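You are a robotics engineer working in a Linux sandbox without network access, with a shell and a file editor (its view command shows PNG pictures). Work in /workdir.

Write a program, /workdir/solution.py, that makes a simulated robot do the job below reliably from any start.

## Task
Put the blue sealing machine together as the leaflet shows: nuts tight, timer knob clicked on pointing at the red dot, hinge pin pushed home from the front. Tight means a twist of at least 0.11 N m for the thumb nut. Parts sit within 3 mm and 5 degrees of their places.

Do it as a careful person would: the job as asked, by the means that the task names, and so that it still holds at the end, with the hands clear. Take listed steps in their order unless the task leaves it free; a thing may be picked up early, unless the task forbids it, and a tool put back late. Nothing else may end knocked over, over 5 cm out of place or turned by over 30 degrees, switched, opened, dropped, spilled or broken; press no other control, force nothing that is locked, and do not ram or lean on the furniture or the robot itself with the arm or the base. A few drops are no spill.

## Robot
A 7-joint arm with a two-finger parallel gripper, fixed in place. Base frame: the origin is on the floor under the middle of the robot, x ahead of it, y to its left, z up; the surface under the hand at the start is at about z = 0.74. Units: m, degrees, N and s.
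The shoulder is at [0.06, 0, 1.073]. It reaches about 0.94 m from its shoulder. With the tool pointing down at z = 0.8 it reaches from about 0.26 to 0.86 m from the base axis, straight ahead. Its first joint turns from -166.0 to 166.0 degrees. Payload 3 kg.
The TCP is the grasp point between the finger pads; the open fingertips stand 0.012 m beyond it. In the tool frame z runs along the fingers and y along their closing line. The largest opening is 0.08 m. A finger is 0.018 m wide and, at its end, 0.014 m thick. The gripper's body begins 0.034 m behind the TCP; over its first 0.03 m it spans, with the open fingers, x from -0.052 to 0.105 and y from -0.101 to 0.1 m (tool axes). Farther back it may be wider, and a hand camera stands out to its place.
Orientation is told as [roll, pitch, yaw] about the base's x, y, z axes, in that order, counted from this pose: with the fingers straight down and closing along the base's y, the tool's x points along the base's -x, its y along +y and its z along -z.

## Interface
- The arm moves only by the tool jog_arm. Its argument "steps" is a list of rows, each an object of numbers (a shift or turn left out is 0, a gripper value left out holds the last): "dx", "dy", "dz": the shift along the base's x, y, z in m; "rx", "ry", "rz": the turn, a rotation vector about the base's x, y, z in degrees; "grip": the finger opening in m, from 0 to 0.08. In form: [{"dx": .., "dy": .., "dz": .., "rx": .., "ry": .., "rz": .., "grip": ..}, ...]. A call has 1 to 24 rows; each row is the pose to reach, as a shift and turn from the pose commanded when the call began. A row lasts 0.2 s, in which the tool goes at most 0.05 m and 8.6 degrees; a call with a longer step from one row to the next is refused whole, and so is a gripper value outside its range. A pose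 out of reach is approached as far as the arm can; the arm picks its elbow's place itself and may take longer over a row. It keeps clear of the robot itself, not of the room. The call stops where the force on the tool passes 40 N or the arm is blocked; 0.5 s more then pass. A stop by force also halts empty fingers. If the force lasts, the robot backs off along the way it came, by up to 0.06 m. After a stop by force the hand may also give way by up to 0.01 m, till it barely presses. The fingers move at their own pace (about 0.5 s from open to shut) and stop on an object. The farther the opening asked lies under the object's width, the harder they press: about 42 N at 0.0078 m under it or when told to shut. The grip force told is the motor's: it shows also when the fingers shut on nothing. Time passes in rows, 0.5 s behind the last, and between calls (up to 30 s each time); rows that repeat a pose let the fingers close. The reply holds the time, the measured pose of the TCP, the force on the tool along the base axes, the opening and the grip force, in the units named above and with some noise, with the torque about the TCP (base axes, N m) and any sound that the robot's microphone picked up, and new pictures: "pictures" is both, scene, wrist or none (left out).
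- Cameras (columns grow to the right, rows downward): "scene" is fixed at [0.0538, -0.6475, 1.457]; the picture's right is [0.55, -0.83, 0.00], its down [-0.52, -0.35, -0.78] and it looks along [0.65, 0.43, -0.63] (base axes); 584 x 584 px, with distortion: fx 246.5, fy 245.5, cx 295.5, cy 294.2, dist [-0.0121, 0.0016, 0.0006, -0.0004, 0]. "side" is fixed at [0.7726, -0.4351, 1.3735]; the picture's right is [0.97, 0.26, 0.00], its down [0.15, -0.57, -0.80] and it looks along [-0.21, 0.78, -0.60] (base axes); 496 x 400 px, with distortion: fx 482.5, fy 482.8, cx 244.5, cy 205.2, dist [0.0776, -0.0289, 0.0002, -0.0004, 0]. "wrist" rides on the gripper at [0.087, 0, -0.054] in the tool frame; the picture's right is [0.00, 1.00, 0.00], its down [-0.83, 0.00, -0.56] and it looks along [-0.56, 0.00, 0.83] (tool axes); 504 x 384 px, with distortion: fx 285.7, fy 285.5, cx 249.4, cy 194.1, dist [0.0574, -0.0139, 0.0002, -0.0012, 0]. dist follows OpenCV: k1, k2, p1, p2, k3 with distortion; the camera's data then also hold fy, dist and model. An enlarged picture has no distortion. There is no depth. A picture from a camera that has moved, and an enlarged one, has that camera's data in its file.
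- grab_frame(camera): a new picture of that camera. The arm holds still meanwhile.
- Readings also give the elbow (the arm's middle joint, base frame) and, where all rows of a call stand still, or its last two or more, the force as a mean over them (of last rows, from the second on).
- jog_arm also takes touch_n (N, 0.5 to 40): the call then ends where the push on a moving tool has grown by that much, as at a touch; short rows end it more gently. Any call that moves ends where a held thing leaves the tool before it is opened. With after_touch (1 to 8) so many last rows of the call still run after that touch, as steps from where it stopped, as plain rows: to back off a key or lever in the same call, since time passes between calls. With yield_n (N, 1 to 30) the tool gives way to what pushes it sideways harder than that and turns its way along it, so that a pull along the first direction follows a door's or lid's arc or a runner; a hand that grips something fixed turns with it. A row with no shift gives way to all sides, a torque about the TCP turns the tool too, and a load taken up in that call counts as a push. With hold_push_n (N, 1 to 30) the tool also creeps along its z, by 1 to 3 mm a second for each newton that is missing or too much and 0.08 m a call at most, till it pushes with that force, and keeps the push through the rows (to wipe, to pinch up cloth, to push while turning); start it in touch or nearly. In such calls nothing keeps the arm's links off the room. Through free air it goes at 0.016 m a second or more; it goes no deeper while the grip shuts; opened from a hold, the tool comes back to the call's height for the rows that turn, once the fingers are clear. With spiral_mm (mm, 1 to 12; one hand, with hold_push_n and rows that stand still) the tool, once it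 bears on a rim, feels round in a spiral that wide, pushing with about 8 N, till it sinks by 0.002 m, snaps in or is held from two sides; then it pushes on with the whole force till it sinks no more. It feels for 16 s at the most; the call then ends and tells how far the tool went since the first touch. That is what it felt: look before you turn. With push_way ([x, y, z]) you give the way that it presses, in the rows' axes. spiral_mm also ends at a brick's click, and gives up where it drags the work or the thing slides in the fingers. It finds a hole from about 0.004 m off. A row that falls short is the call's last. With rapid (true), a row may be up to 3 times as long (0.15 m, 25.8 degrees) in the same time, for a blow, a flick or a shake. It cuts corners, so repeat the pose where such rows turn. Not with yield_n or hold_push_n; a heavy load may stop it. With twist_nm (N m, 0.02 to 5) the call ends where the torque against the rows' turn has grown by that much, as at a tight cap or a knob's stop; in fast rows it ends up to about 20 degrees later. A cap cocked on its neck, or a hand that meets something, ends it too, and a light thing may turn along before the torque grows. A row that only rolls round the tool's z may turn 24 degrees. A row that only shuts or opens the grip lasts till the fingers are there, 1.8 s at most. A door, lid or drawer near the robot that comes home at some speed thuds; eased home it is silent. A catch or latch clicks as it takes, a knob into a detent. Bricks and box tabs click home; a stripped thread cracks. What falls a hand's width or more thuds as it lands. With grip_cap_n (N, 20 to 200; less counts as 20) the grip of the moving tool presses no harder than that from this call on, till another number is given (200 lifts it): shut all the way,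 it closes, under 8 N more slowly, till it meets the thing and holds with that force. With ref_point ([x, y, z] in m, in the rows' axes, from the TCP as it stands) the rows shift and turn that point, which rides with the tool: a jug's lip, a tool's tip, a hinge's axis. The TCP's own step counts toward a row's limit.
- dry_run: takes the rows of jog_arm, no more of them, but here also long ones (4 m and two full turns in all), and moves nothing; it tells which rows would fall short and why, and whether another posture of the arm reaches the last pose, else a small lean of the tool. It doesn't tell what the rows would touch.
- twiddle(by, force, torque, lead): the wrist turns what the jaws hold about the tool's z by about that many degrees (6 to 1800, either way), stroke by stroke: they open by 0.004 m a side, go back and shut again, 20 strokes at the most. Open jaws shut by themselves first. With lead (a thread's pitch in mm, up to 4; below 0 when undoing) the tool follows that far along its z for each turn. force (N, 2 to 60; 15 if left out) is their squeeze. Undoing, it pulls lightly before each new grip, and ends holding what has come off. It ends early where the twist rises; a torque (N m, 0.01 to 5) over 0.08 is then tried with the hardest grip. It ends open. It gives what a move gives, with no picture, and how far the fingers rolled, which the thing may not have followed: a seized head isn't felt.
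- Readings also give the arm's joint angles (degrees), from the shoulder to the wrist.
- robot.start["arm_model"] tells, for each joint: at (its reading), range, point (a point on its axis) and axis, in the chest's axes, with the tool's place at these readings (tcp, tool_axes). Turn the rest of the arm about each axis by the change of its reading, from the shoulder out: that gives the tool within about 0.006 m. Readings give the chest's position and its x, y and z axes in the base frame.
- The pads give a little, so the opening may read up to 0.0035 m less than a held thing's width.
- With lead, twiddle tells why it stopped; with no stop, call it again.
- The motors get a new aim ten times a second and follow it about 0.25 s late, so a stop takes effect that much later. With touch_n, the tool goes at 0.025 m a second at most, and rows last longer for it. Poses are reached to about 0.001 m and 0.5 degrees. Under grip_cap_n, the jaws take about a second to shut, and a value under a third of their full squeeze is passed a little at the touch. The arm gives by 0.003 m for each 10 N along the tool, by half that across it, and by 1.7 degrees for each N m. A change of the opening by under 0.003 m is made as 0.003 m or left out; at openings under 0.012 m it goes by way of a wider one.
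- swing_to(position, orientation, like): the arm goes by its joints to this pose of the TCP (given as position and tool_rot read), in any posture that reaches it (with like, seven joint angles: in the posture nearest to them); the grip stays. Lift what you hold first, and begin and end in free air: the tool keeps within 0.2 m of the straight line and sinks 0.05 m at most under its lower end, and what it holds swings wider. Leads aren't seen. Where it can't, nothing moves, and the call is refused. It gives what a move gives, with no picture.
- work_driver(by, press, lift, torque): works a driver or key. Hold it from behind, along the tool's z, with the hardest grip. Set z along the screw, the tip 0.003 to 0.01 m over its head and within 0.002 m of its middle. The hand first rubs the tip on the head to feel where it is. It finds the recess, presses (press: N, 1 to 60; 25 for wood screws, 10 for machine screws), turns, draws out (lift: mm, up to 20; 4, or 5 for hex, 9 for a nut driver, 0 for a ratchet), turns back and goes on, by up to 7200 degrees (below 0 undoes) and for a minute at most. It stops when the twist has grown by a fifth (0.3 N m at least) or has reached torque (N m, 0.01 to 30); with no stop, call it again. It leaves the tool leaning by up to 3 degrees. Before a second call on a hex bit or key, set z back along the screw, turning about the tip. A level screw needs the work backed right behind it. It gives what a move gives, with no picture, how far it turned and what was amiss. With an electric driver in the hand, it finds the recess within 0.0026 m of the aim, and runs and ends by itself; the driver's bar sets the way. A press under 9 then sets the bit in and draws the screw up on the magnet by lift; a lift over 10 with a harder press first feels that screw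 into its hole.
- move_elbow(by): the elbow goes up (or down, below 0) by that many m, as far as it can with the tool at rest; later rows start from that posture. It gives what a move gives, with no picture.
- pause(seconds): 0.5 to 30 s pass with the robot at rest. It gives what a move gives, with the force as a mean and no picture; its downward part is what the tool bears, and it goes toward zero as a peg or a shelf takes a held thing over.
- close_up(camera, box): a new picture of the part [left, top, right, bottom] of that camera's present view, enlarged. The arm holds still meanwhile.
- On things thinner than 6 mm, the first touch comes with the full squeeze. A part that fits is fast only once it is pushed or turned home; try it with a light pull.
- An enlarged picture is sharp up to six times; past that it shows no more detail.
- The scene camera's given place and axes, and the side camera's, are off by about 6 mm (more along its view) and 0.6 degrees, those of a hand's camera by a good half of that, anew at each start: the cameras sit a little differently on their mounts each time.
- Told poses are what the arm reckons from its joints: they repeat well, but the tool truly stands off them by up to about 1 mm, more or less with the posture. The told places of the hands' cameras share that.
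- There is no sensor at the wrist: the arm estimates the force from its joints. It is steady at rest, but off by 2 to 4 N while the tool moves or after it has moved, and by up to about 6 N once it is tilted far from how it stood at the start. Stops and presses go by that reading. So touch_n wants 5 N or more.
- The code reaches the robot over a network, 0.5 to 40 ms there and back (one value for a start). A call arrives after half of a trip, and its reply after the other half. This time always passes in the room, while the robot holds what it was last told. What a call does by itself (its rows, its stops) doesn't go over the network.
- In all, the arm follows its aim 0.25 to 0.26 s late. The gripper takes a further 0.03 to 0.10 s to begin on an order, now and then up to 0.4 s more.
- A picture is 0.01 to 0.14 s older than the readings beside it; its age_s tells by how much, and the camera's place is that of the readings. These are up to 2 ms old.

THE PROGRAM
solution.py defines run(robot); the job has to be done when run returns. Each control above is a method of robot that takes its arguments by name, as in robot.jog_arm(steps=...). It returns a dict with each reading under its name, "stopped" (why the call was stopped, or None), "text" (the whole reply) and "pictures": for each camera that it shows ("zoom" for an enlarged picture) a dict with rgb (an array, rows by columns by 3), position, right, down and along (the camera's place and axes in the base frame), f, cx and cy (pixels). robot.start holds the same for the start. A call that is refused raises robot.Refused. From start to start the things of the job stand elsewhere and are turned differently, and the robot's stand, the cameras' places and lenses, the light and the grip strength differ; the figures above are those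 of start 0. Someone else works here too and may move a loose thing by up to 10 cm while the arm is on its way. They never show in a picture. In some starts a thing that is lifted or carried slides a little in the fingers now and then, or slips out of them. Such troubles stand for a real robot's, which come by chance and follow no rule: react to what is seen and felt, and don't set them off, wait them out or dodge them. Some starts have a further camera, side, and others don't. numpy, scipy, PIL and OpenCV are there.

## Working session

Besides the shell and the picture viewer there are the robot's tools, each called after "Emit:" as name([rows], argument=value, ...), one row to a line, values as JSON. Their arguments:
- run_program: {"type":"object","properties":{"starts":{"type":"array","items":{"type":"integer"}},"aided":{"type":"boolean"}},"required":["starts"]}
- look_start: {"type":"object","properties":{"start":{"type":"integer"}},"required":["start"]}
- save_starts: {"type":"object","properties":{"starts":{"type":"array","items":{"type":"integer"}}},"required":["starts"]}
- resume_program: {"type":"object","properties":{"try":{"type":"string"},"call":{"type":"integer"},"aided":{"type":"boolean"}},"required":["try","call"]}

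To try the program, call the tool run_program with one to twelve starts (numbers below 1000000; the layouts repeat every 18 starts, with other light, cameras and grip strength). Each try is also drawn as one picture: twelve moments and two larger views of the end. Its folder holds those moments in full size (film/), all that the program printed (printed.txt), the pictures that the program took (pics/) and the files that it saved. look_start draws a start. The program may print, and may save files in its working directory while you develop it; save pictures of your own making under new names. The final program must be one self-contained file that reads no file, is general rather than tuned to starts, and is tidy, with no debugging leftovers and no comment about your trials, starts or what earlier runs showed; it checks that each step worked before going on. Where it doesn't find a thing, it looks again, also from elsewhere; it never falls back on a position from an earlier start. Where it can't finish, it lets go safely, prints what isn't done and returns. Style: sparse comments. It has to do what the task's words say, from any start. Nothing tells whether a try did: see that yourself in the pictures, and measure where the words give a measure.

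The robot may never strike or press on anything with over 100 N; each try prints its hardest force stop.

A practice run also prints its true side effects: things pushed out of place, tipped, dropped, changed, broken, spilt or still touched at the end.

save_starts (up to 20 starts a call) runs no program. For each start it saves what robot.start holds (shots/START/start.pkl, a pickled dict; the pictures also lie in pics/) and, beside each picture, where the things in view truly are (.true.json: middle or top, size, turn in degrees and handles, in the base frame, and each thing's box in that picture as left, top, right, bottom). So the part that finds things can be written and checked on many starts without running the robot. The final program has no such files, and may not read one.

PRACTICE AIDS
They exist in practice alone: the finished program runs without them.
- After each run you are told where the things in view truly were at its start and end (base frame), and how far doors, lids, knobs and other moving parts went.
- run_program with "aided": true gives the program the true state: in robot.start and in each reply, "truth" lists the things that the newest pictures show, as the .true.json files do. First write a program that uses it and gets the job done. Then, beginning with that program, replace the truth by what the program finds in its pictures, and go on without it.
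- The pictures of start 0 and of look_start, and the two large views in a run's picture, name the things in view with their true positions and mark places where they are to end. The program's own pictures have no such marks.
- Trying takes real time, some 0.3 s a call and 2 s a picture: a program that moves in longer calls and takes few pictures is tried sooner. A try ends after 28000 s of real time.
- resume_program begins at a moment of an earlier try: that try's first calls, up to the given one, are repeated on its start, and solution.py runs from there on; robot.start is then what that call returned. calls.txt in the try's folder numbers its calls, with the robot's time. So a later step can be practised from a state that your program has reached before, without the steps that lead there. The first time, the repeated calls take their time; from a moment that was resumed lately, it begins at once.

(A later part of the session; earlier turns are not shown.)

Emit:
run_program(starts=[400,401,402,403,404,405,406,407,408,409,410,411])

```text
start 400: the program ran to its end; ended at 883 s after 722 calls; force stops 0; side effects: none; picture: runs/076_start400/film.png
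truly, at the start (base frame, m): sealer base middle [0.709, 0.1, 0.788], turned -91.0 degrees; insulating bar middle [0.667, 0.455, 0.754], turned 16.0 degrees; heating wire middle [0.692, 0.368, 0.753], turned 16.0 degrees; wire cover middle [0.679, 0.411, 0.756], turned 16.0 degrees; clamp plate middle [0.656, 0.497, 0.753], turned 16.0 degrees; clamp plate middle [0.703, 0.328, 0.753], turned 16.0 degrees; pressing arm middle [0.513, 0.088, 0.755], turned -131.0 degrees; hinge pin middle [0.593, -0.178, 0.767], turned -69.0 degrees; thumb nut middle [0.628, -0.109, 0.747], turned 96.0 degrees; thumb nut middle [0.575, -0.119, 0.747], turned 93.0 degrees; thumb nut middle [0.866, -0.073, 0.747], turned 99.0 degrees; thumb nut middle [0.756, -0.139, 0.747], turned 92.0 degrees; timer knob middle [0.907, -0.072, 0.748], turned -72.0 degrees; pin block middle [0.594, -0.179, 0.761], turned -69.0 degrees; tartlet insert middle [0.575, -0.316, 0.751], turned -91.0 degrees; short divider middle [0.65, -0.316, 0.759], turned -90.0 degrees
truly, at the end (base frame, m): sealer base middle [0.706, 0.1, 0.788], turned -91.0 degrees; insulating bar middle [0.705, 0.08, 0.8], turned 89.0 degrees; heating wire middle [0.705, 0.08, 0.804], turned -91.0 degrees; wire cover middle [0.705, 0.08, 0.802], turned 89.0 degrees; clamp plate middle [0.68, 0.081, 0.801], turned 89.0 degrees; clamp plate middle [0.731, 0.079, 0.801], turned -91.0 degrees; pressing arm middle [0.706, 0.088, 0.822], turned -92.0 degrees; hinge pin middle [0.705, 0.225, 0.825], turned -91.0 degrees; thumb nut middle [0.682, 0.135, 0.81], turned 94.0 degrees; thumb nut middle [0.73, 0.024, 0.81], turned 145.0 degrees; thumb nut middle [0.679, 0.026, 0.81], turned 57.0 degrees; thumb nut middle [0.733, 0.134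, 0.81], turned 129.0 degrees; timer knob middle [0.674, -0.03, 0.807], turned -91.0 degrees; parts rest middle [0.679, 0.412, 0.746], turned -74.0 degrees; sealer leaflet middle [0.926, 0.219, 0.873], turned -85.0 degrees; pin block middle [0.593, -0.178, 0.761], turned -69.0 degrees

start 401: the program ran to its end; ended at 928 s after 766 calls; force stops 0; side effects: none; picture: runs/076_start401/film.png
truly, at the start (base frame, m): sealer base middle [0.744, 0.34, 0.788], turned -90.0 degrees; insulating bar middle [0.561, 0.641, 0.754], turned -10.0 degrees; heating wire middle [0.545, 0.552, 0.753], turned -10.0 degrees; wire cover middle [0.553, 0.596, 0.756], turned -10.0 degrees; clamp plate middle [0.568, 0.684, 0.753], turned -10.0 degrees; clamp plate middle [0.538, 0.511, 0.753], turned -10.0 degrees; pressing arm middle [0.523, 0.291, 0.755], turned 143.0 degrees; hinge pin middle [0.53, 0.13, 0.767], turned -102.0 degrees; thumb nut middle [0.61, 0.141, 0.747], turned 164.0 degrees; thumb nut middle [0.591, 0.06, 0.747], turned 100.0 degrees; thumb nut middle [0.804, 0.147, 0.747], turned 110.0 degrees; thumb nut middle [0.653, 0.07, 0.747], turned 84.0 degrees; timer knob middle [0.727, 0.139, 0.748], turned -65.0 degrees; short divider middle [0.6, -0.066, 0.759], turned -90.0 degrees; short divider middle [0.64, -0.066, 0.759], turned -90.0 degrees; tartlet insert middle [0.525, -0.066, 0.751], turned -91.0 degrees
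truly, at the end (base frame, m): sealer base middle [0.746, 0.34, 0.788], turned -91.0 degrees; insulating bar middle [0.746, 0.321, 0.8], turned 89.0 degrees; heating wire middle [0.746, 0.32, 0.804], turned 89.0 degrees; wire cover middle [0.746, 0.32, 0.802], turned 89.0 degrees; clamp plate middle [0.721, 0.32, 0.801], turned 89.0 degrees; clamp plate middle [0.771, 0.319, 0.801], turned 89.0 degrees; pressing arm middle [0.745, 0.329, 0.822], turned -91.0 degrees; hinge pin middle [0.743, 0.465, 0.825], turned -91.0 degrees; thumb nut middle [0.721, 0.376, 0.81], turned 133.0 degrees; thumb nut middle [0.77, 0.265, 0.81], turned 114.0 degrees; thumb nut middle [0.719, 0.266, 0.81], turned 40.0 degrees; thumb nut middle [0.772, 0.375, 0.81], turned 56.0 degrees; timer knob middle [0.714, 0.21, 0.807], turned -91.0 degrees; sealer leaflet middle [0.916, 0.395, 0.873], turned -86.0 degrees; parts rest middle [0.553, 0.597, 0.746], turned -100.0 degrees; pin block middle [0.53, 0.129, 0.761], turned -102.0 degrees

start 402: the program ran to its end; ended at 842 s after 718 calls; force stops 0; side effects: none; picture: runs/076_start402/film.png
truly, at the start (base frame, m): sealer base middle [0.758, 0.059, 0.788], turned -89.0 degrees; insulating bar middle [0.735, 0.402, 0.754], turned -23.0 degrees; heating wire middle [0.7, 0.318, 0.753], turned -23.0 degrees; wire cover middle [0.718, 0.36, 0.756], turned -23.0 degrees; clamp plate middle [0.752, 0.442, 0.753], turned -23.0 degrees; clamp plate middle [0.684, 0.28, 0.753], turned -23.0 degrees; pressing arm middle [0.582, 0.055, 0.755], turned -80.0 degrees; hinge pin middle [0.526, -0.192, 0.767], turned -81.0 degrees; thumb nut middle [0.647, -0.16, 0.747], turned 109.0 degrees; thumb nut middle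 [0.743, -0.134, 0.747], turned 102.0 degrees; thumb nut middle [0.604, -0.144, 0.747], turned 23.0 degrees; thumb nut middle [0.67, -0.099, 0.747], turned -153.0 degrees; timer knob middle [0.819, -0.189, 0.748], turned -16.0 degrees; pin block middle [0.527, -0.192, 0.761], turned -80.0 degrees
truly, at the end (base frame, m): sealer base middle [0.758, 0.059, 0.788], turned -90.0 degrees; insulating bar middle [0.757, 0.039, 0.8], turned 90.0 degrees; heating wire middle [0.757, 0.038, 0.804], turned 90.0 degrees; wire cover middle [0.758, 0.039, 0.802], turned 90.0 degrees; clamp plate middle [0.733, 0.038, 0.801], turned 90.0 degrees; clamp plate middle [0.783, 0.038, 0.801], turned 90.0 degrees; pressing arm middle [0.758, 0.047, 0.822], turned -90.0 degrees; hinge pin middle [0.753, 0.183, 0.825], turned -90.0 degrees; thumb nut middle [0.732, 0.094, 0.81], turned 100.0 degrees; thumb nut middle [0.732, -0.016, 0.81], turned -178.0 degrees; thumb nut middle [0.783, -0.016, 0.81], turned 8.0 degrees; thumb nut middle [0.783, 0.094, 0.81], turned -162.0 degrees; timer knob middle [0.729, -0.072, 0.807], turned -91.0 degrees; parts rest middle [0.718, 0.361, 0.746], turned -113.0 degrees; sealer leaflet middle [0.925, 0.061, 0.873], turned -90.0 degrees; pin block middle [0.526, -0.191, 0.761], turned -81.0 degrees

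start 403: the program ran to its end; ended at 933 s after 771 calls; force stops 0; side effects: none; picture: runs/076_start403/film.png
truly, at the start (base frame, m): sealer base middle [0.782, 0.079, 0.788], turned -89.0 degrees; insulating bar middle [0.679, 0.445, 0.754], turned 0.0 degrees; heating wire middle [0.679, 0.354, 0.753], turned 0.0 degrees; wire cover middle [0.679, 0.399, 0.756], turned 0.0 degrees; clamp plate middle [0.679, 0.488, 0.753], turned 0.0 degrees; clamp plate middle [0.679, 0.313, 0.753], turned 0.0 degrees; pressing arm middle [0.603, 0.085, 0.755], turned -69.0 degrees; hinge pin middle [0.579, -0.148, 0.767], turned -113.0 degrees; thumb nut middle [0.674, -0.11, 0.747], turned 99.0 degrees; thumb nut middle [0.719, -0.212, 0.747], turned 93.0 degrees; thumb nut middle [0.722, -0.104, 0.747], turned -110.0 degrees; thumb nut middle [0.667, -0.149, 0.747], turned 136.0 degrees; timer knob middle [0.828, -0.133, 0.748], turned 178.0 degrees; pin block middle [0.579, -0.149, 0.761], turned -113.0 degrees; tartlet insert middle [0.575, -0.316, 0.751], turned -91.0 degrees; short divider middle [0.65, -0.316, 0.759], turned -90.0 degrees
truly, at the end (base frame, m): sealer base middle [0.782, 0.079, 0.788], turned -89.0 degrees; insulating bar middle [0.783, 0.059, 0.8], turned 91.0 degrees; heating wire middle [0.783, 0.059, 0.804], turned 91.0 degrees; wire cover middle [0.784, 0.06, 0.802], turned 91.0 degrees; clamp plate middle [0.758, 0.059, 0.801], turned 91.0 degrees; clamp plate middle [0.809, 0.059, 0.801], turned 91.0 degrees; pressing arm middle [0.783, 0.068, 0.822], turned -89.0 degrees; hinge pin middle [0.776, 0.204, 0.825], turned -89.0 degrees; thumb nut middle [0.809, 0.005, 0.81], turned 77.0 degrees; thumb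 nut middle [0.758, 0.004, 0.81], turned 59.0 degrees; thumb nut middle [0.807, 0.115, 0.81], turned -13.0 degrees; thumb nut middle [0.756, 0.114, 0.81], turned 120.0 degrees; timer knob middle [0.756, -0.052, 0.807], turned -89.0 degrees; parts rest middle [0.679, 0.4, 0.746], turned -90.0 degrees; sealer leaflet middle [0.968, 0.136, 0.873], turned -89.0 degrees; pin block middle [0.579, -0.148, 0.761], turned -114.0 degrees

start 404: the program ran to its end; ended at 937 s after 787 calls; force stops 0; side effects: none; picture: runs/076_start404/film.png
truly, at the start (base frame, m): sealer base middle [0.799, 0.281, 0.788], turned -97.0 degrees; insulating bar middle [0.609, 0.618, 0.754], turned 4.0 degrees; heating wire middle [0.615, 0.527, 0.753], turned 4.0 degrees; wire cover middle [0.612, 0.572, 0.756], turned 4.0 degrees; clamp plate middle [0.606, 0.661, 0.753], turned 4.0 degrees; clamp plate middle [0.618, 0.487, 0.753], turned 4.0 degrees; pressing arm middle [0.637, 0.286, 0.755], turned -70.0 degrees; hinge pin middle [0.564, 0.074, 0.767], turned -101.0 degrees; thumb nut middle [0.665, 0.098, 0.747], turned 92.0 degrees; thumb nut middle [0.682, -0.025, 0.747], turned 137.0 degrees; thumb nut middle [0.723, 0.076, 0.747], turned 102.0 degrees; thumb nut middle [0.626, 0.106, 0.747], turned 103.0 degrees; timer knob middle [0.822, 0.041, 0.748], turned -9.0 degrees
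truly, at the end (base frame, m): sealer base middle [0.8, 0.281, 0.788], turned -97.0 degrees; insulating bar middle [0.797, 0.262, 0.8], turned 83.0 degrees; heating wire middle [0.797, 0.261, 0.804], turned 83.0 degrees; wire cover middle [0.798, 0.262, 0.802], turned 83.0 degrees; clamp plate middle [0.772, 0.264, 0.801], turned 83.0 degrees; clamp plate middle [0.823, 0.258, 0.801], turned 83.0 degrees; pressing arm middle [0.798, 0.269, 0.822], turned -97.0 degrees; hinge pin middle [0.81, 0.406, 0.825], turned -96.0 degrees; thumb nut middle [0.778, 0.319, 0.81], turned 60.0 degrees; thumb nut middle [0.829, 0.313, 0.81], turned 152.0 degrees; thumb nut middle [0.766, 0.21, 0.81], turned 84.0 degrees; thumb nut middle [0.816, 0.204, 0.81], turned 66.0 degrees; timer knob middle [0.756, 0.154, 0.807], turned -96.0 degrees; sealer leaflet middle [0.974, 0.319, 0.873], turned -90.0 degrees; parts rest middle [0.612, 0.573, 0.746], turned -86.0 degrees; pin block middle [0.564, 0.074, 0.761], turned -101.0 degrees

start 405: the program ran to its end; ended at 955 s after 783 calls; force stops 0; side effects: none; picture: runs/076_start405/film.png
truly, at the start (base frame, m): sealer base middle [0.697, 0.147, 0.788], turned -76.0 degrees; insulating bar middle [0.622, 0.509, 0.754], turned -16.0 degrees; heating wire middle [0.597, 0.421, 0.753], turned -16.0 degrees; wire cover middle [0.61, 0.464, 0.756], turned -16.0 degrees; clamp plate middle [0.634, 0.55, 0.753], turned -16.0 degrees; clamp plate middle [0.586, 0.382, 0.753], turned -16.0 degrees; pressing arm middle [0.538, 0.13, 0.755], turned -93.0 degrees; hinge pin middle [0.461, -0.022, 0.767], turned -109.0 degrees; thumb nut middle [0.595, -0.026, 0.747], turned 80.0 degrees; thumb nut middle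 [0.596, -0.089, 0.747], turned -95.0 degrees; thumb nut middle [0.802, 0.032, 0.747], turned 90.0 degrees; thumb nut middle [0.632, -0.085, 0.747], turned 83.0 degrees; timer knob middle [0.779, -0.129, 0.748], turned 132.0 degrees; pin block middle [0.461, -0.023, 0.761], turned -109.0 degrees; parts rest middle [0.61, 0.465, 0.746], turned -106.0 degrees
truly, at the end (base frame, m): sealer base middle [0.694, 0.146, 0.788], turned -77.0 degrees; insulating bar middle [0.698, 0.126, 0.8], turned 103.0 degrees; heating wire middle [0.698, 0.127, 0.804], turned 103.0 degrees; wire cover middle [0.697, 0.127, 0.802], turned 103.0 degrees; clamp plate middle [0.673, 0.121, 0.801], turned -77.0 degrees; clamp plate middle [0.723, 0.131, 0.801], turned 103.0 degrees; pressing arm middle [0.696, 0.134, 0.822], turned -77.0 degrees; hinge pin middle [0.661, 0.266, 0.825], turned -77.0 degrees; thumb nut middle [0.661, 0.174, 0.81], turned 57.0 degrees; thumb nut middle [0.711, 0.186, 0.81], turned -103.0 degrees; thumb nut middle [0.735, 0.078, 0.81], turned -14.0 degrees; thumb nut middle [0.686, 0.067, 0.81], turned 63.0 degrees; timer knob middle [0.695, 0.012, 0.807], turned -78.0 degrees; parts rest middle [0.61, 0.465, 0.746], turned -106.0 degrees; pin block middle [0.461, -0.023, 0.761], turned -109.0 degrees; sealer leaflet middle [0.923, 0.169, 0.873], turned -90.0 degrees

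start 406: the program ran to its end; ended at 878 s after 758 calls; force stops 0; side effects: none; picture: runs/076_start406/film.png
truly, at the start (base frame, m): sealer base middle [0.794, 0.183, 0.788], turned -97.0 degrees; insulating bar middle [0.642, 0.549, 0.754], turned 5.0 degrees; heating wire middle [0.651, 0.458, 0.753], turned 5.0 degrees; wire cover middle [0.646, 0.503, 0.756], turned 5.0 degrees; clamp plate middle [0.639, 0.592, 0.753], turned 5.0 degrees; clamp plate middle [0.654, 0.417, 0.753], turned 5.0 degrees; pressing arm middle [0.531, 0.234, 0.755], turned -138.0 degrees; hinge pin middle [0.495, 0.053, 0.767], turned -57.0 degrees; thumb nut middle [0.698, 0.11, 0.747], turned 67.0 degrees; thumb nut middle [0.62, -0.066, 0.747], turned 64.0 degrees; thumb nut middle [0.704, 0.062, 0.747], turned 94.0 degrees; thumb nut middle [0.608, -0.011, 0.747], turned 76.0 degrees; timer knob middle [0.79, -0.028, 0.748], turned -17.0 degrees; pin block middle [0.495, 0.053, 0.761], turned -57.0 degrees; parts rest middle [0.646, 0.504, 0.746], turned -85.0 degrees
truly, at the end (base frame, m): sealer base middle [0.793, 0.183, 0.788], turned -97.0 degrees; insulating bar middle [0.79, 0.164, 0.8], turned 83.0 degrees; heating wire middle [0.79, 0.164, 0.804], turned 83.0 degrees; wire cover middle [0.79, 0.165, 0.802], turned 83.0 degrees; clamp plate middle [0.766, 0.167, 0.801], turned 83.0 degrees; clamp plate middle [0.816, 0.161, 0.801], turned 83.0 degrees; pressing arm middle [0.791, 0.172, 0.822], turned -97.0 degrees; hinge pin middle [0.804, 0.308, 0.825], turned -97.0 degrees; thumb nut middle [0.758, 0.112, 0.81], turned 63.0 degrees; thumb nut middle [0.772, 0.221, 0.81], turned 57.0 degrees; thumb nut middle [0.823, 0.215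, 0.81], turned 121.0 degrees; thumb nut middle [0.809, 0.106, 0.81], turned 42.0 degrees; timer knob middle [0.748, 0.057, 0.807], turned -97.0 degrees; sealer leaflet middle [0.971, 0.201, 0.873], turned -89.0 degrees; parts rest middle [0.646, 0.504, 0.746], turned -85.0 degrees; pin block middle [0.495, 0.053, 0.761], turned -57.0 degrees

start 407: the program ran to its end; ended at 917 s after 753 calls; force stops 0; side effects: none; picture: runs/076_start407/film.png
truly, at the start (base frame, m): sealer base middle [0.798, -0.021, 0.788], turned -91.0 degrees; insulating bar middle [0.782, 0.363, 0.754], turned -7.0 degrees; heating wire middle [0.771, 0.273, 0.753], turned -7.0 degrees; wire cover middle [0.776, 0.318, 0.756], turned -7.0 degrees; clamp plate middle [0.787, 0.406, 0.753], turned -7.0 degrees; clamp plate middle [0.766, 0.232, 0.753], turned -7.0 degrees; pressing arm middle [0.624, -0.034, 0.755], turned -92.0 degrees; hinge pin middle [0.504, -0.139, 0.767], turned -83.0 degrees; thumb nut middle [0.678, -0.176, 0.747], turned 74.0 degrees; thumb nut middle [0.66, -0.274, 0.747], turned 88.0 degrees; thumb nut middle [0.836, -0.201, 0.747], turned 78.0 degrees; thumb nut middle [0.711, -0.304, 0.747], turned 125.0 degrees; timer knob middle [0.73, -0.246, 0.748], turned 150.0 degrees
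truly, at the end (base frame, m): sealer base middle [0.795, -0.022, 0.788], turned -91.0 degrees; insulating bar middle [0.794, -0.041, 0.8], turned 89.0 degrees; heating wire middle [0.794, -0.041, 0.804], turned 89.0 degrees; wire cover middle [0.793, -0.041, 0.802], turned 89.0 degrees; clamp plate middle [0.769, -0.041, 0.801], turned 89.0 degrees; clamp plate middle [0.82, -0.043, 0.801], turned 88.0 degrees; pressing arm middle [0.795, -0.033, 0.822], turned -91.0 degrees; hinge pin middle [0.793, 0.103, 0.825], turned -91.0 degrees; thumb nut middle [0.819, -0.097, 0.81], turned 61.0 degrees; thumb nut middle [0.77, 0.014, 0.81], turned 88.0 degrees; thumb nut middle [0.768, -0.096, 0.81], turned 44.0 degrees; thumb nut middle [0.821, 0.013, 0.81], turned 116.0 degrees; timer knob middle [0.763, -0.152, 0.807], turned -90.0 degrees; sealer leaflet middle [0.972, -0.003, 0.873], turned -90.0 degrees; parts rest middle [0.777, 0.319, 0.746], turned -97.0 degrees; pin block middle [0.504, -0.139, 0.761], turned -83.0 degrees

start 408: the program ran to its end; ended at 965 s after 777 calls; force stops 0; side effects: none; picture: runs/076_start408/film.png
truly, at the start (base frame, m): sealer base middle [0.735, 0.113, 0.788], turned -93.0 degrees; insulating bar middle [0.732, 0.486, 0.754], turned -22.0 degrees; heating wire middle [0.697, 0.402, 0.753], turned -22.0 degrees; wire cover middle [0.714, 0.443, 0.756], turned -22.0 degrees; clamp plate middle [0.748, 0.525, 0.753], turned -22.0 degrees; clamp plate middle [0.682, 0.364, 0.753], turned -22.0 degrees; pressing arm middle [0.497, 0.192, 0.755], turned -150.0 degrees; hinge pin middle [0.515, -0.019, 0.767], turned -112.0 degrees; thumb nut middle [0.586, -0.005, 0.747], turned 93.0 degrees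; thumb nut middle [0.508, -0.095, 0.747], turned 78.0 degrees; thumb nut middle [0.629, -0.099, 0.747], turned 93.0 degrees; thumb nut middle [0.815, -0.065, 0.747], turned 79.0 degrees; timer knob middle [0.737, -0.1, 0.748], turned 9.0 degrees; parts rest middle [0.715, 0.444, 0.746], turned -112.0 degrees
truly, at the end (base frame, m): sealer base middle [0.735, 0.113, 0.788], turned -93.0 degrees; insulating bar middle [0.735, 0.093, 0.8], turned 87.0 degrees; heating wire middle [0.735, 0.093, 0.804], turned 87.0 degrees; wire cover middle [0.735, 0.094, 0.802], turned 87.0 degrees; clamp plate middle [0.709, 0.095, 0.801], turned 87.0 degrees; clamp plate middle [0.76, 0.092, 0.801], turned 87.0 degrees; pressing arm middle [0.735, 0.102, 0.822], turned -93.0 degrees; hinge pin middle [0.737, 0.238, 0.825], turned -93.0 degrees; thumb nut middle [0.712, 0.15, 0.81], turned 73.0 degrees; thumb nut middle [0.757, 0.037, 0.81], turned 11.0 degrees; thumb nut middle [0.763, 0.147, 0.81], turned 84.0 degrees; thumb nut middle [0.706, 0.04, 0.81], turned 71.0 degrees; timer knob middle [0.699, -0.016, 0.807], turned -93.0 degrees; sealer leaflet middle [0.924, 0.173, 0.873], turned -91.0 degrees; parts rest middle [0.715, 0.444, 0.746], turned -112.0 degrees; pin block middle [0.515, -0.019, 0.761], turned -112.0 degrees

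start 409: the program ran to its end; ended at 848 s after 731 calls; force stops 0; side effects: none; picture: runs/076_start409/film.png
truly, at the start (base frame, m): sealer base middle [0.711, 0.101, 0.788], turned 80.0 degrees; insulating bar middle [0.671, 0.457, 0.754], turned 7.0 degrees; heating wire middle [0.683, 0.367, 0.753], turned 7.0 degrees; wire cover middle [0.677, 0.411, 0.756], turned 7.0 degrees; clamp plate middle [0.666, 0.5, 0.753], turned 7.0 degrees; clamp plate middle [0.688, 0.326, 0.753], turned 7.0 degrees; pressing arm middle [0.567, 0.076, 0.755], turned 95.0 degrees; hinge pin middle [0.542, -0.138, 0.767], turned -113.0 degrees; thumb nut middle [0.687, -0.093, 0.747], turned 98.0 degrees; thumb nut middle [0.799, -0.178, 0.747], turned 98.0 degrees; thumb nut middle [0.739, -0.096, 0.747], turned 60.0 degrees; thumb nut middle [0.711, -0.207, 0.747], turned 120.0 degrees; timer knob middle [0.83, -0.134, 0.748], turned -11.0 degrees; tartlet insert middle [0.575, -0.316, 0.751], turned -91.0 degrees; pin block middle [0.542, -0.139, 0.761], turned -113.0 degrees; short divider middle [0.65, -0.316, 0.759], turned -90.0 degrees
truly, at the end (base frame, m): sealer base middle [0.709, 0.101, 0.788], turned 79.0 degrees; insulating bar middle [0.714, 0.12, 0.8], turned 79.0 degrees; heating wire middle [0.713, 0.121, 0.804], turned 80.0 degrees; wire cover middle [0.714, 0.122, 0.802], turned 79.0 degrees; clamp plate middle [0.738, 0.116, 0.801], turned 79.0 degrees; clamp plate middle [0.688, 0.125, 0.801], turned 80.0 degrees; pressing arm middle [0.712, 0.113, 0.822], turned 79.0 degrees; hinge pin middle [0.691, -0.022, 0.825], turned 79.0 degrees; thumb nut middle [0.698, 0.18, 0.81], turned 44.0 degrees; thumb nut middle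 [0.748, 0.17, 0.81], turned 102.0 degrees; thumb nut middle [0.678, 0.072, 0.81], turned 169.0 degrees; thumb nut middle [0.728, 0.062, 0.81], turned 129.0 degrees; timer knob middle [0.762, 0.225, 0.807], turned 79.0 degrees; pin block middle [0.542, -0.138, 0.761], turned -113.0 degrees; sealer leaflet middle [0.944, 0.134, 0.873], turned -92.0 degrees; short divider middle [0.65, -0.316, 0.759], turned -90.0 degrees

start 410: the program ran to its end; ended at 827 s after 718 calls; force stops 0; side effects: none; picture: runs/076_start410/film.png
truly, at the start (base frame, m): sealer base middle [0.778, 0.097, 0.788], turned -102.0 degrees; insulating bar middle [0.756, 0.437, 0.754], turned -1.0 degrees; heating wire middle [0.754, 0.346, 0.753], turned -1.0 degrees; wire cover middle [0.755, 0.391, 0.756], turned -1.0 degrees; clamp plate middle [0.757, 0.48, 0.753], turned -1.0 degrees; clamp plate middle [0.753, 0.305, 0.753], turned -1.0 degrees; pressing arm middle [0.603, 0.093, 0.755], turned -66.0 degrees; hinge pin middle [0.68, -0.217, 0.767], turned -88.0 degrees; thumb nut middle [0.625, -0.098, 0.747], turned 63.0 degrees; thumb nut middle [0.572, -0.129, 0.747], turned 108.0 degrees; thumb nut middle [0.682, -0.144, 0.747], turned 105.0 degrees; thumb nut middle [0.724, -0.113, 0.747], turned 126.0 degrees; timer knob middle [0.813, -0.093, 0.748], turned -65.0 degrees
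truly, at the end (base frame, m): sealer base middle [0.776, 0.097, 0.788], turned -102.0 degrees; insulating bar middle [0.771, 0.077, 0.8], turned 78.0 degrees; heating wire middle [0.771, 0.077, 0.804], turned 78.0 degrees; wire cover middle [0.771, 0.078, 0.802], turned 78.0 degrees; clamp plate middle [0.747, 0.082, 0.801], turned 78.0 degrees; clamp plate middle [0.796, 0.072, 0.801], turned 78.0 degrees; pressing arm middle [0.773, 0.085, 0.822], turned -102.0 degrees; hinge pin middle [0.798, 0.22, 0.825], turned -102.0 degrees; thumb nut middle [0.758, 0.137, 0.81], turned 78.0 degrees; thumb nut middle [0.785, 0.018, 0.81], turned 89.0 degrees; thumb nut middle [0.808, 0.126, 0.81], turned 41.0 degrees; thumb nut middle [0.735, 0.029, 0.81], turned 47.0 degrees; timer knob middle [0.72, -0.025, 0.807], turned -103.0 degrees; parts rest middle [0.755, 0.392, 0.746], turned -91.0 degrees; sealer leaflet middle [0.968, 0.092, 0.873], turned -90.0 degrees

start 411: the program ran to its end; ended at 860 s after 748 calls; force stops 0; side effects: none; picture: runs/076_start411/film.png
truly, at the start (base frame, m): sealer base middle [0.698, 0.226, 0.788], turned -98.0 degrees; insulating bar middle [0.624, 0.594, 0.754], turned 7.0 degrees; heating wire middle [0.636, 0.504, 0.753], turned 7.0 degrees; wire cover middle [0.63, 0.548, 0.756], turned 7.0 degrees; clamp plate middle [0.619, 0.637, 0.753], turned 7.0 degrees; clamp plate middle [0.641, 0.463, 0.753], turned 7.0 degrees; pressing arm middle [0.458, 0.278, 0.755], turned -159.0 degrees; hinge pin middle [0.507, 0.024, 0.767], turned -102.0 degrees; thumb nut middle [0.564, 0.106, 0.747], turned 126.0 degrees; thumb nut middle [0.621, 0.029, 0.747], turned 118.0 degrees; thumb nut middle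 [0.69, 0.044, 0.747], turned 69.0 degrees; thumb nut middle [0.672, -0.023, 0.747], turned 114.0 degrees; timer knob middle [0.801, 0.049, 0.748], turned -155.0 degrees; tartlet insert middle [0.525, -0.166, 0.751], turned -91.0 degrees; short divider middle [0.6, -0.166, 0.759], turned -90.0 degrees; short divider middle [0.64, -0.166, 0.759], turned -90.0 degrees
truly, at the end (base frame, m): sealer base middle [0.689, 0.226, 0.788], turned -100.0 degrees; insulating bar middle [0.685, 0.207, 0.8], turned 80.0 degrees; heating wire middle [0.685, 0.207, 0.804], turned 80.0 degrees; wire cover middle [0.685, 0.208, 0.802], turned 80.0 degrees; clamp plate middle [0.66, 0.211, 0.801], turned 80.0 degrees; clamp plate middle [0.71, 0.202, 0.801], turned 80.0 degrees; pressing arm middle [0.687, 0.214, 0.822], turned -100.0 degrees; hinge pin middle [0.706, 0.35, 0.825], turned -100.0 degrees; thumb nut middle [0.702, 0.147, 0.81], turned 90.0 degrees; thumb nut middle [0.67, 0.264, 0.81], turned 105.0 degrees; thumb nut middle [0.651, 0.156, 0.81], turned 169.0 degrees; thumb nut middle [0.72, 0.256, 0.81], turned 79.0 degrees; timer knob middle [0.638, 0.101, 0.807], turned -100.0 degrees; parts rest middle [0.63, 0.549, 0.746], turned -83.0 degrees; sealer leaflet middle [0.91, 0.358, 0.873], turned -84.0 degrees; pin block middle [0.507, 0.023, 0.761], turned -102.0 degrees
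```

```bash
cd /workdir; wc -c runs/076_*/printed.txt; ls runs/076_start404; cmp solution.py dev/final_076.py && echo same; for d in runs/076_*; do echo $d $(awk '{print $4}' $d/calls.txt | sort | uniq -c | tr '\n' ' '); done
cat > /tmp/judge.py <<'E'
import numpy as np
# base x y yaw | bar | wire | cover | plates | arm | pin | nuts | knob (mm)
D={400:"706 100 -91 705 80 705 80 705 80 680 81 731 79 706 88 705 225 682 135 730 24 679 26 733 134 674 -30",
401:"746 340 -91 746 321 746 320 746 320 721 320 771 319 745 329 743 465 721 376 770 265 719 266 772 375 714 210",
402:"758 59 -90 757 39 757 38 758 39 733 38 783 38 758 47 753 183 732 94 732 -16 783 -16 783 94 729 -72",
403:"782 79 -89 783 59 783 59 784 60 758 59 809 59 783 68 776 204 809 5 758 4 807 115 756 114 756 -52",
404:"800 281 -97 797 262 797 261 798 262 772 264 823 258 798 269 810 406 778 319 829 313 766 210 816 204 756 154",
405:"694 146 -77 698 126 698 127 697 127 673 121 723 131 696 134 661 266 661 174 711 186 735 78 686 67 695 12",
406:"793 183 -97 790 164 790 164 790 165 766 167 816 161 791 172 804 308 758 112 772 221 823 215 809 106 748 57",
407:"795 -22 -91 794 -41 794 -41 793 -41 769 -41 820 -43 795 -33 793 103 819 -97 770 14 768 -96 821 13 763 -152",
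408:"735 113 -93 735 93 735 93 735 94 709 95 760 92 735 102 737 238 712 150 757 37 763 147 706 40 699 -16",
409:"709 101 79 714 120 713 121 714 122 738 116 688 125 712 113 691 -22 698 180 748 170 678 72 728 62 762 225",
410:"776 97 -102 771 77 771 77 771 78 747 82 796 72 773 85 798 220 758 137 785 18 808 126 735 29 720 -25",
411:"689 226 -100 685 207 685 207 685 208 660 211 710 202 687 214 706 350 702 147 670 264 651 156 720 256 638 101"}
S=np.array([(0,0),(0,25.5),(0,-25.5),(-8.3,0),(-145,-4.6),(55,25.5),(55,-25.5),(-55,25.5),(-55,-25.5),(111,-29)])
names='bar wire cover plate plate arm pin nut nut nut nut knob'.split(); idx=[[0],[0],[0],[1,2],[1,2],[3],[4]]+[[5,6,7,8]]*4+[[9]]
for k,s in D.items():
    v=np.array(s.split(),float); a=np.radians(v[2]); R=np.array([[np.cos(a),np.sin(a)],[-np.sin(a),np.cos(a)]])
    P=(v[3:].reshape(-1,2)-v[:2])@R.T-[20,0]
    e=[np.linalg.norm(S[i]-p,axis=1).min() for p,i in zip(P,idx)]
    print(k,'worst %.1f mm'%max(e),names[np.argmax(e)])
E
python /tmp/judge.py
```

```text
0 runs/076_start400/printed.txt
0 runs/076_start401/printed.txt
0 runs/076_start402/printed.txt
0 runs/076_start403/printed.txt
0 runs/076_start404/printed.txt
0 runs/076_start405/printed.txt
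0 runs/076_start406/printed.txt
0 runs/076_start407/printed.txt
0 runs/076_start408/printed.txt
0 runs/076_start409/printed.txt
0 runs/076_start410/printed.txt
0 runs/076_start411/printed.txt
0 total
calls.txt
film
film.png
pics
printed.txt
solution.py
same
runs/076_start400 122 close_up 106 grab_frame 494 jog_arm
runs/076_start401 122 close_up 105 grab_frame 539 jog_arm
runs/076_start402 122 close_up 103 grab_frame 493 jog_arm
runs/076_start403 125 close_up 113 grab_frame 533 jog_arm
runs/076_start404 122 close_up 104 grab_frame 561 jog_arm
runs/076_start405 126 close_up 120 grab_frame 537 jog_arm
runs/076_start406 125 close_up 108 grab_frame 525 jog_arm
runs/076_start407 126 close_up 115 grab_frame 512 jog_arm
runs/076_start408 123 close_up 119 grab_frame 535 jog_arm
runs/076_start409 123 close_up 107 grab_frame 501 jog_arm
runs/076_start410 120 close_up 102 grab_frame 496 jog_arm
runs/076_start411 127 close_up 108 grab_frame 513 jog_arm
400 worst 1.4 mm pin
401 worst 1.1 mm arm
402 worst 1.4 mm wire
403 worst 1.9 mm cover
404 worst 1.0 mm bar
405 worst 1.6 mm cover
406 worst 1.9 mm cover
407 worst 1.9 mm cover
408 worst 1.4 mm cover
409 worst 1.8 mm cover
410 worst 1.0 mm cover
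411 worst 1.8 mm cover
```

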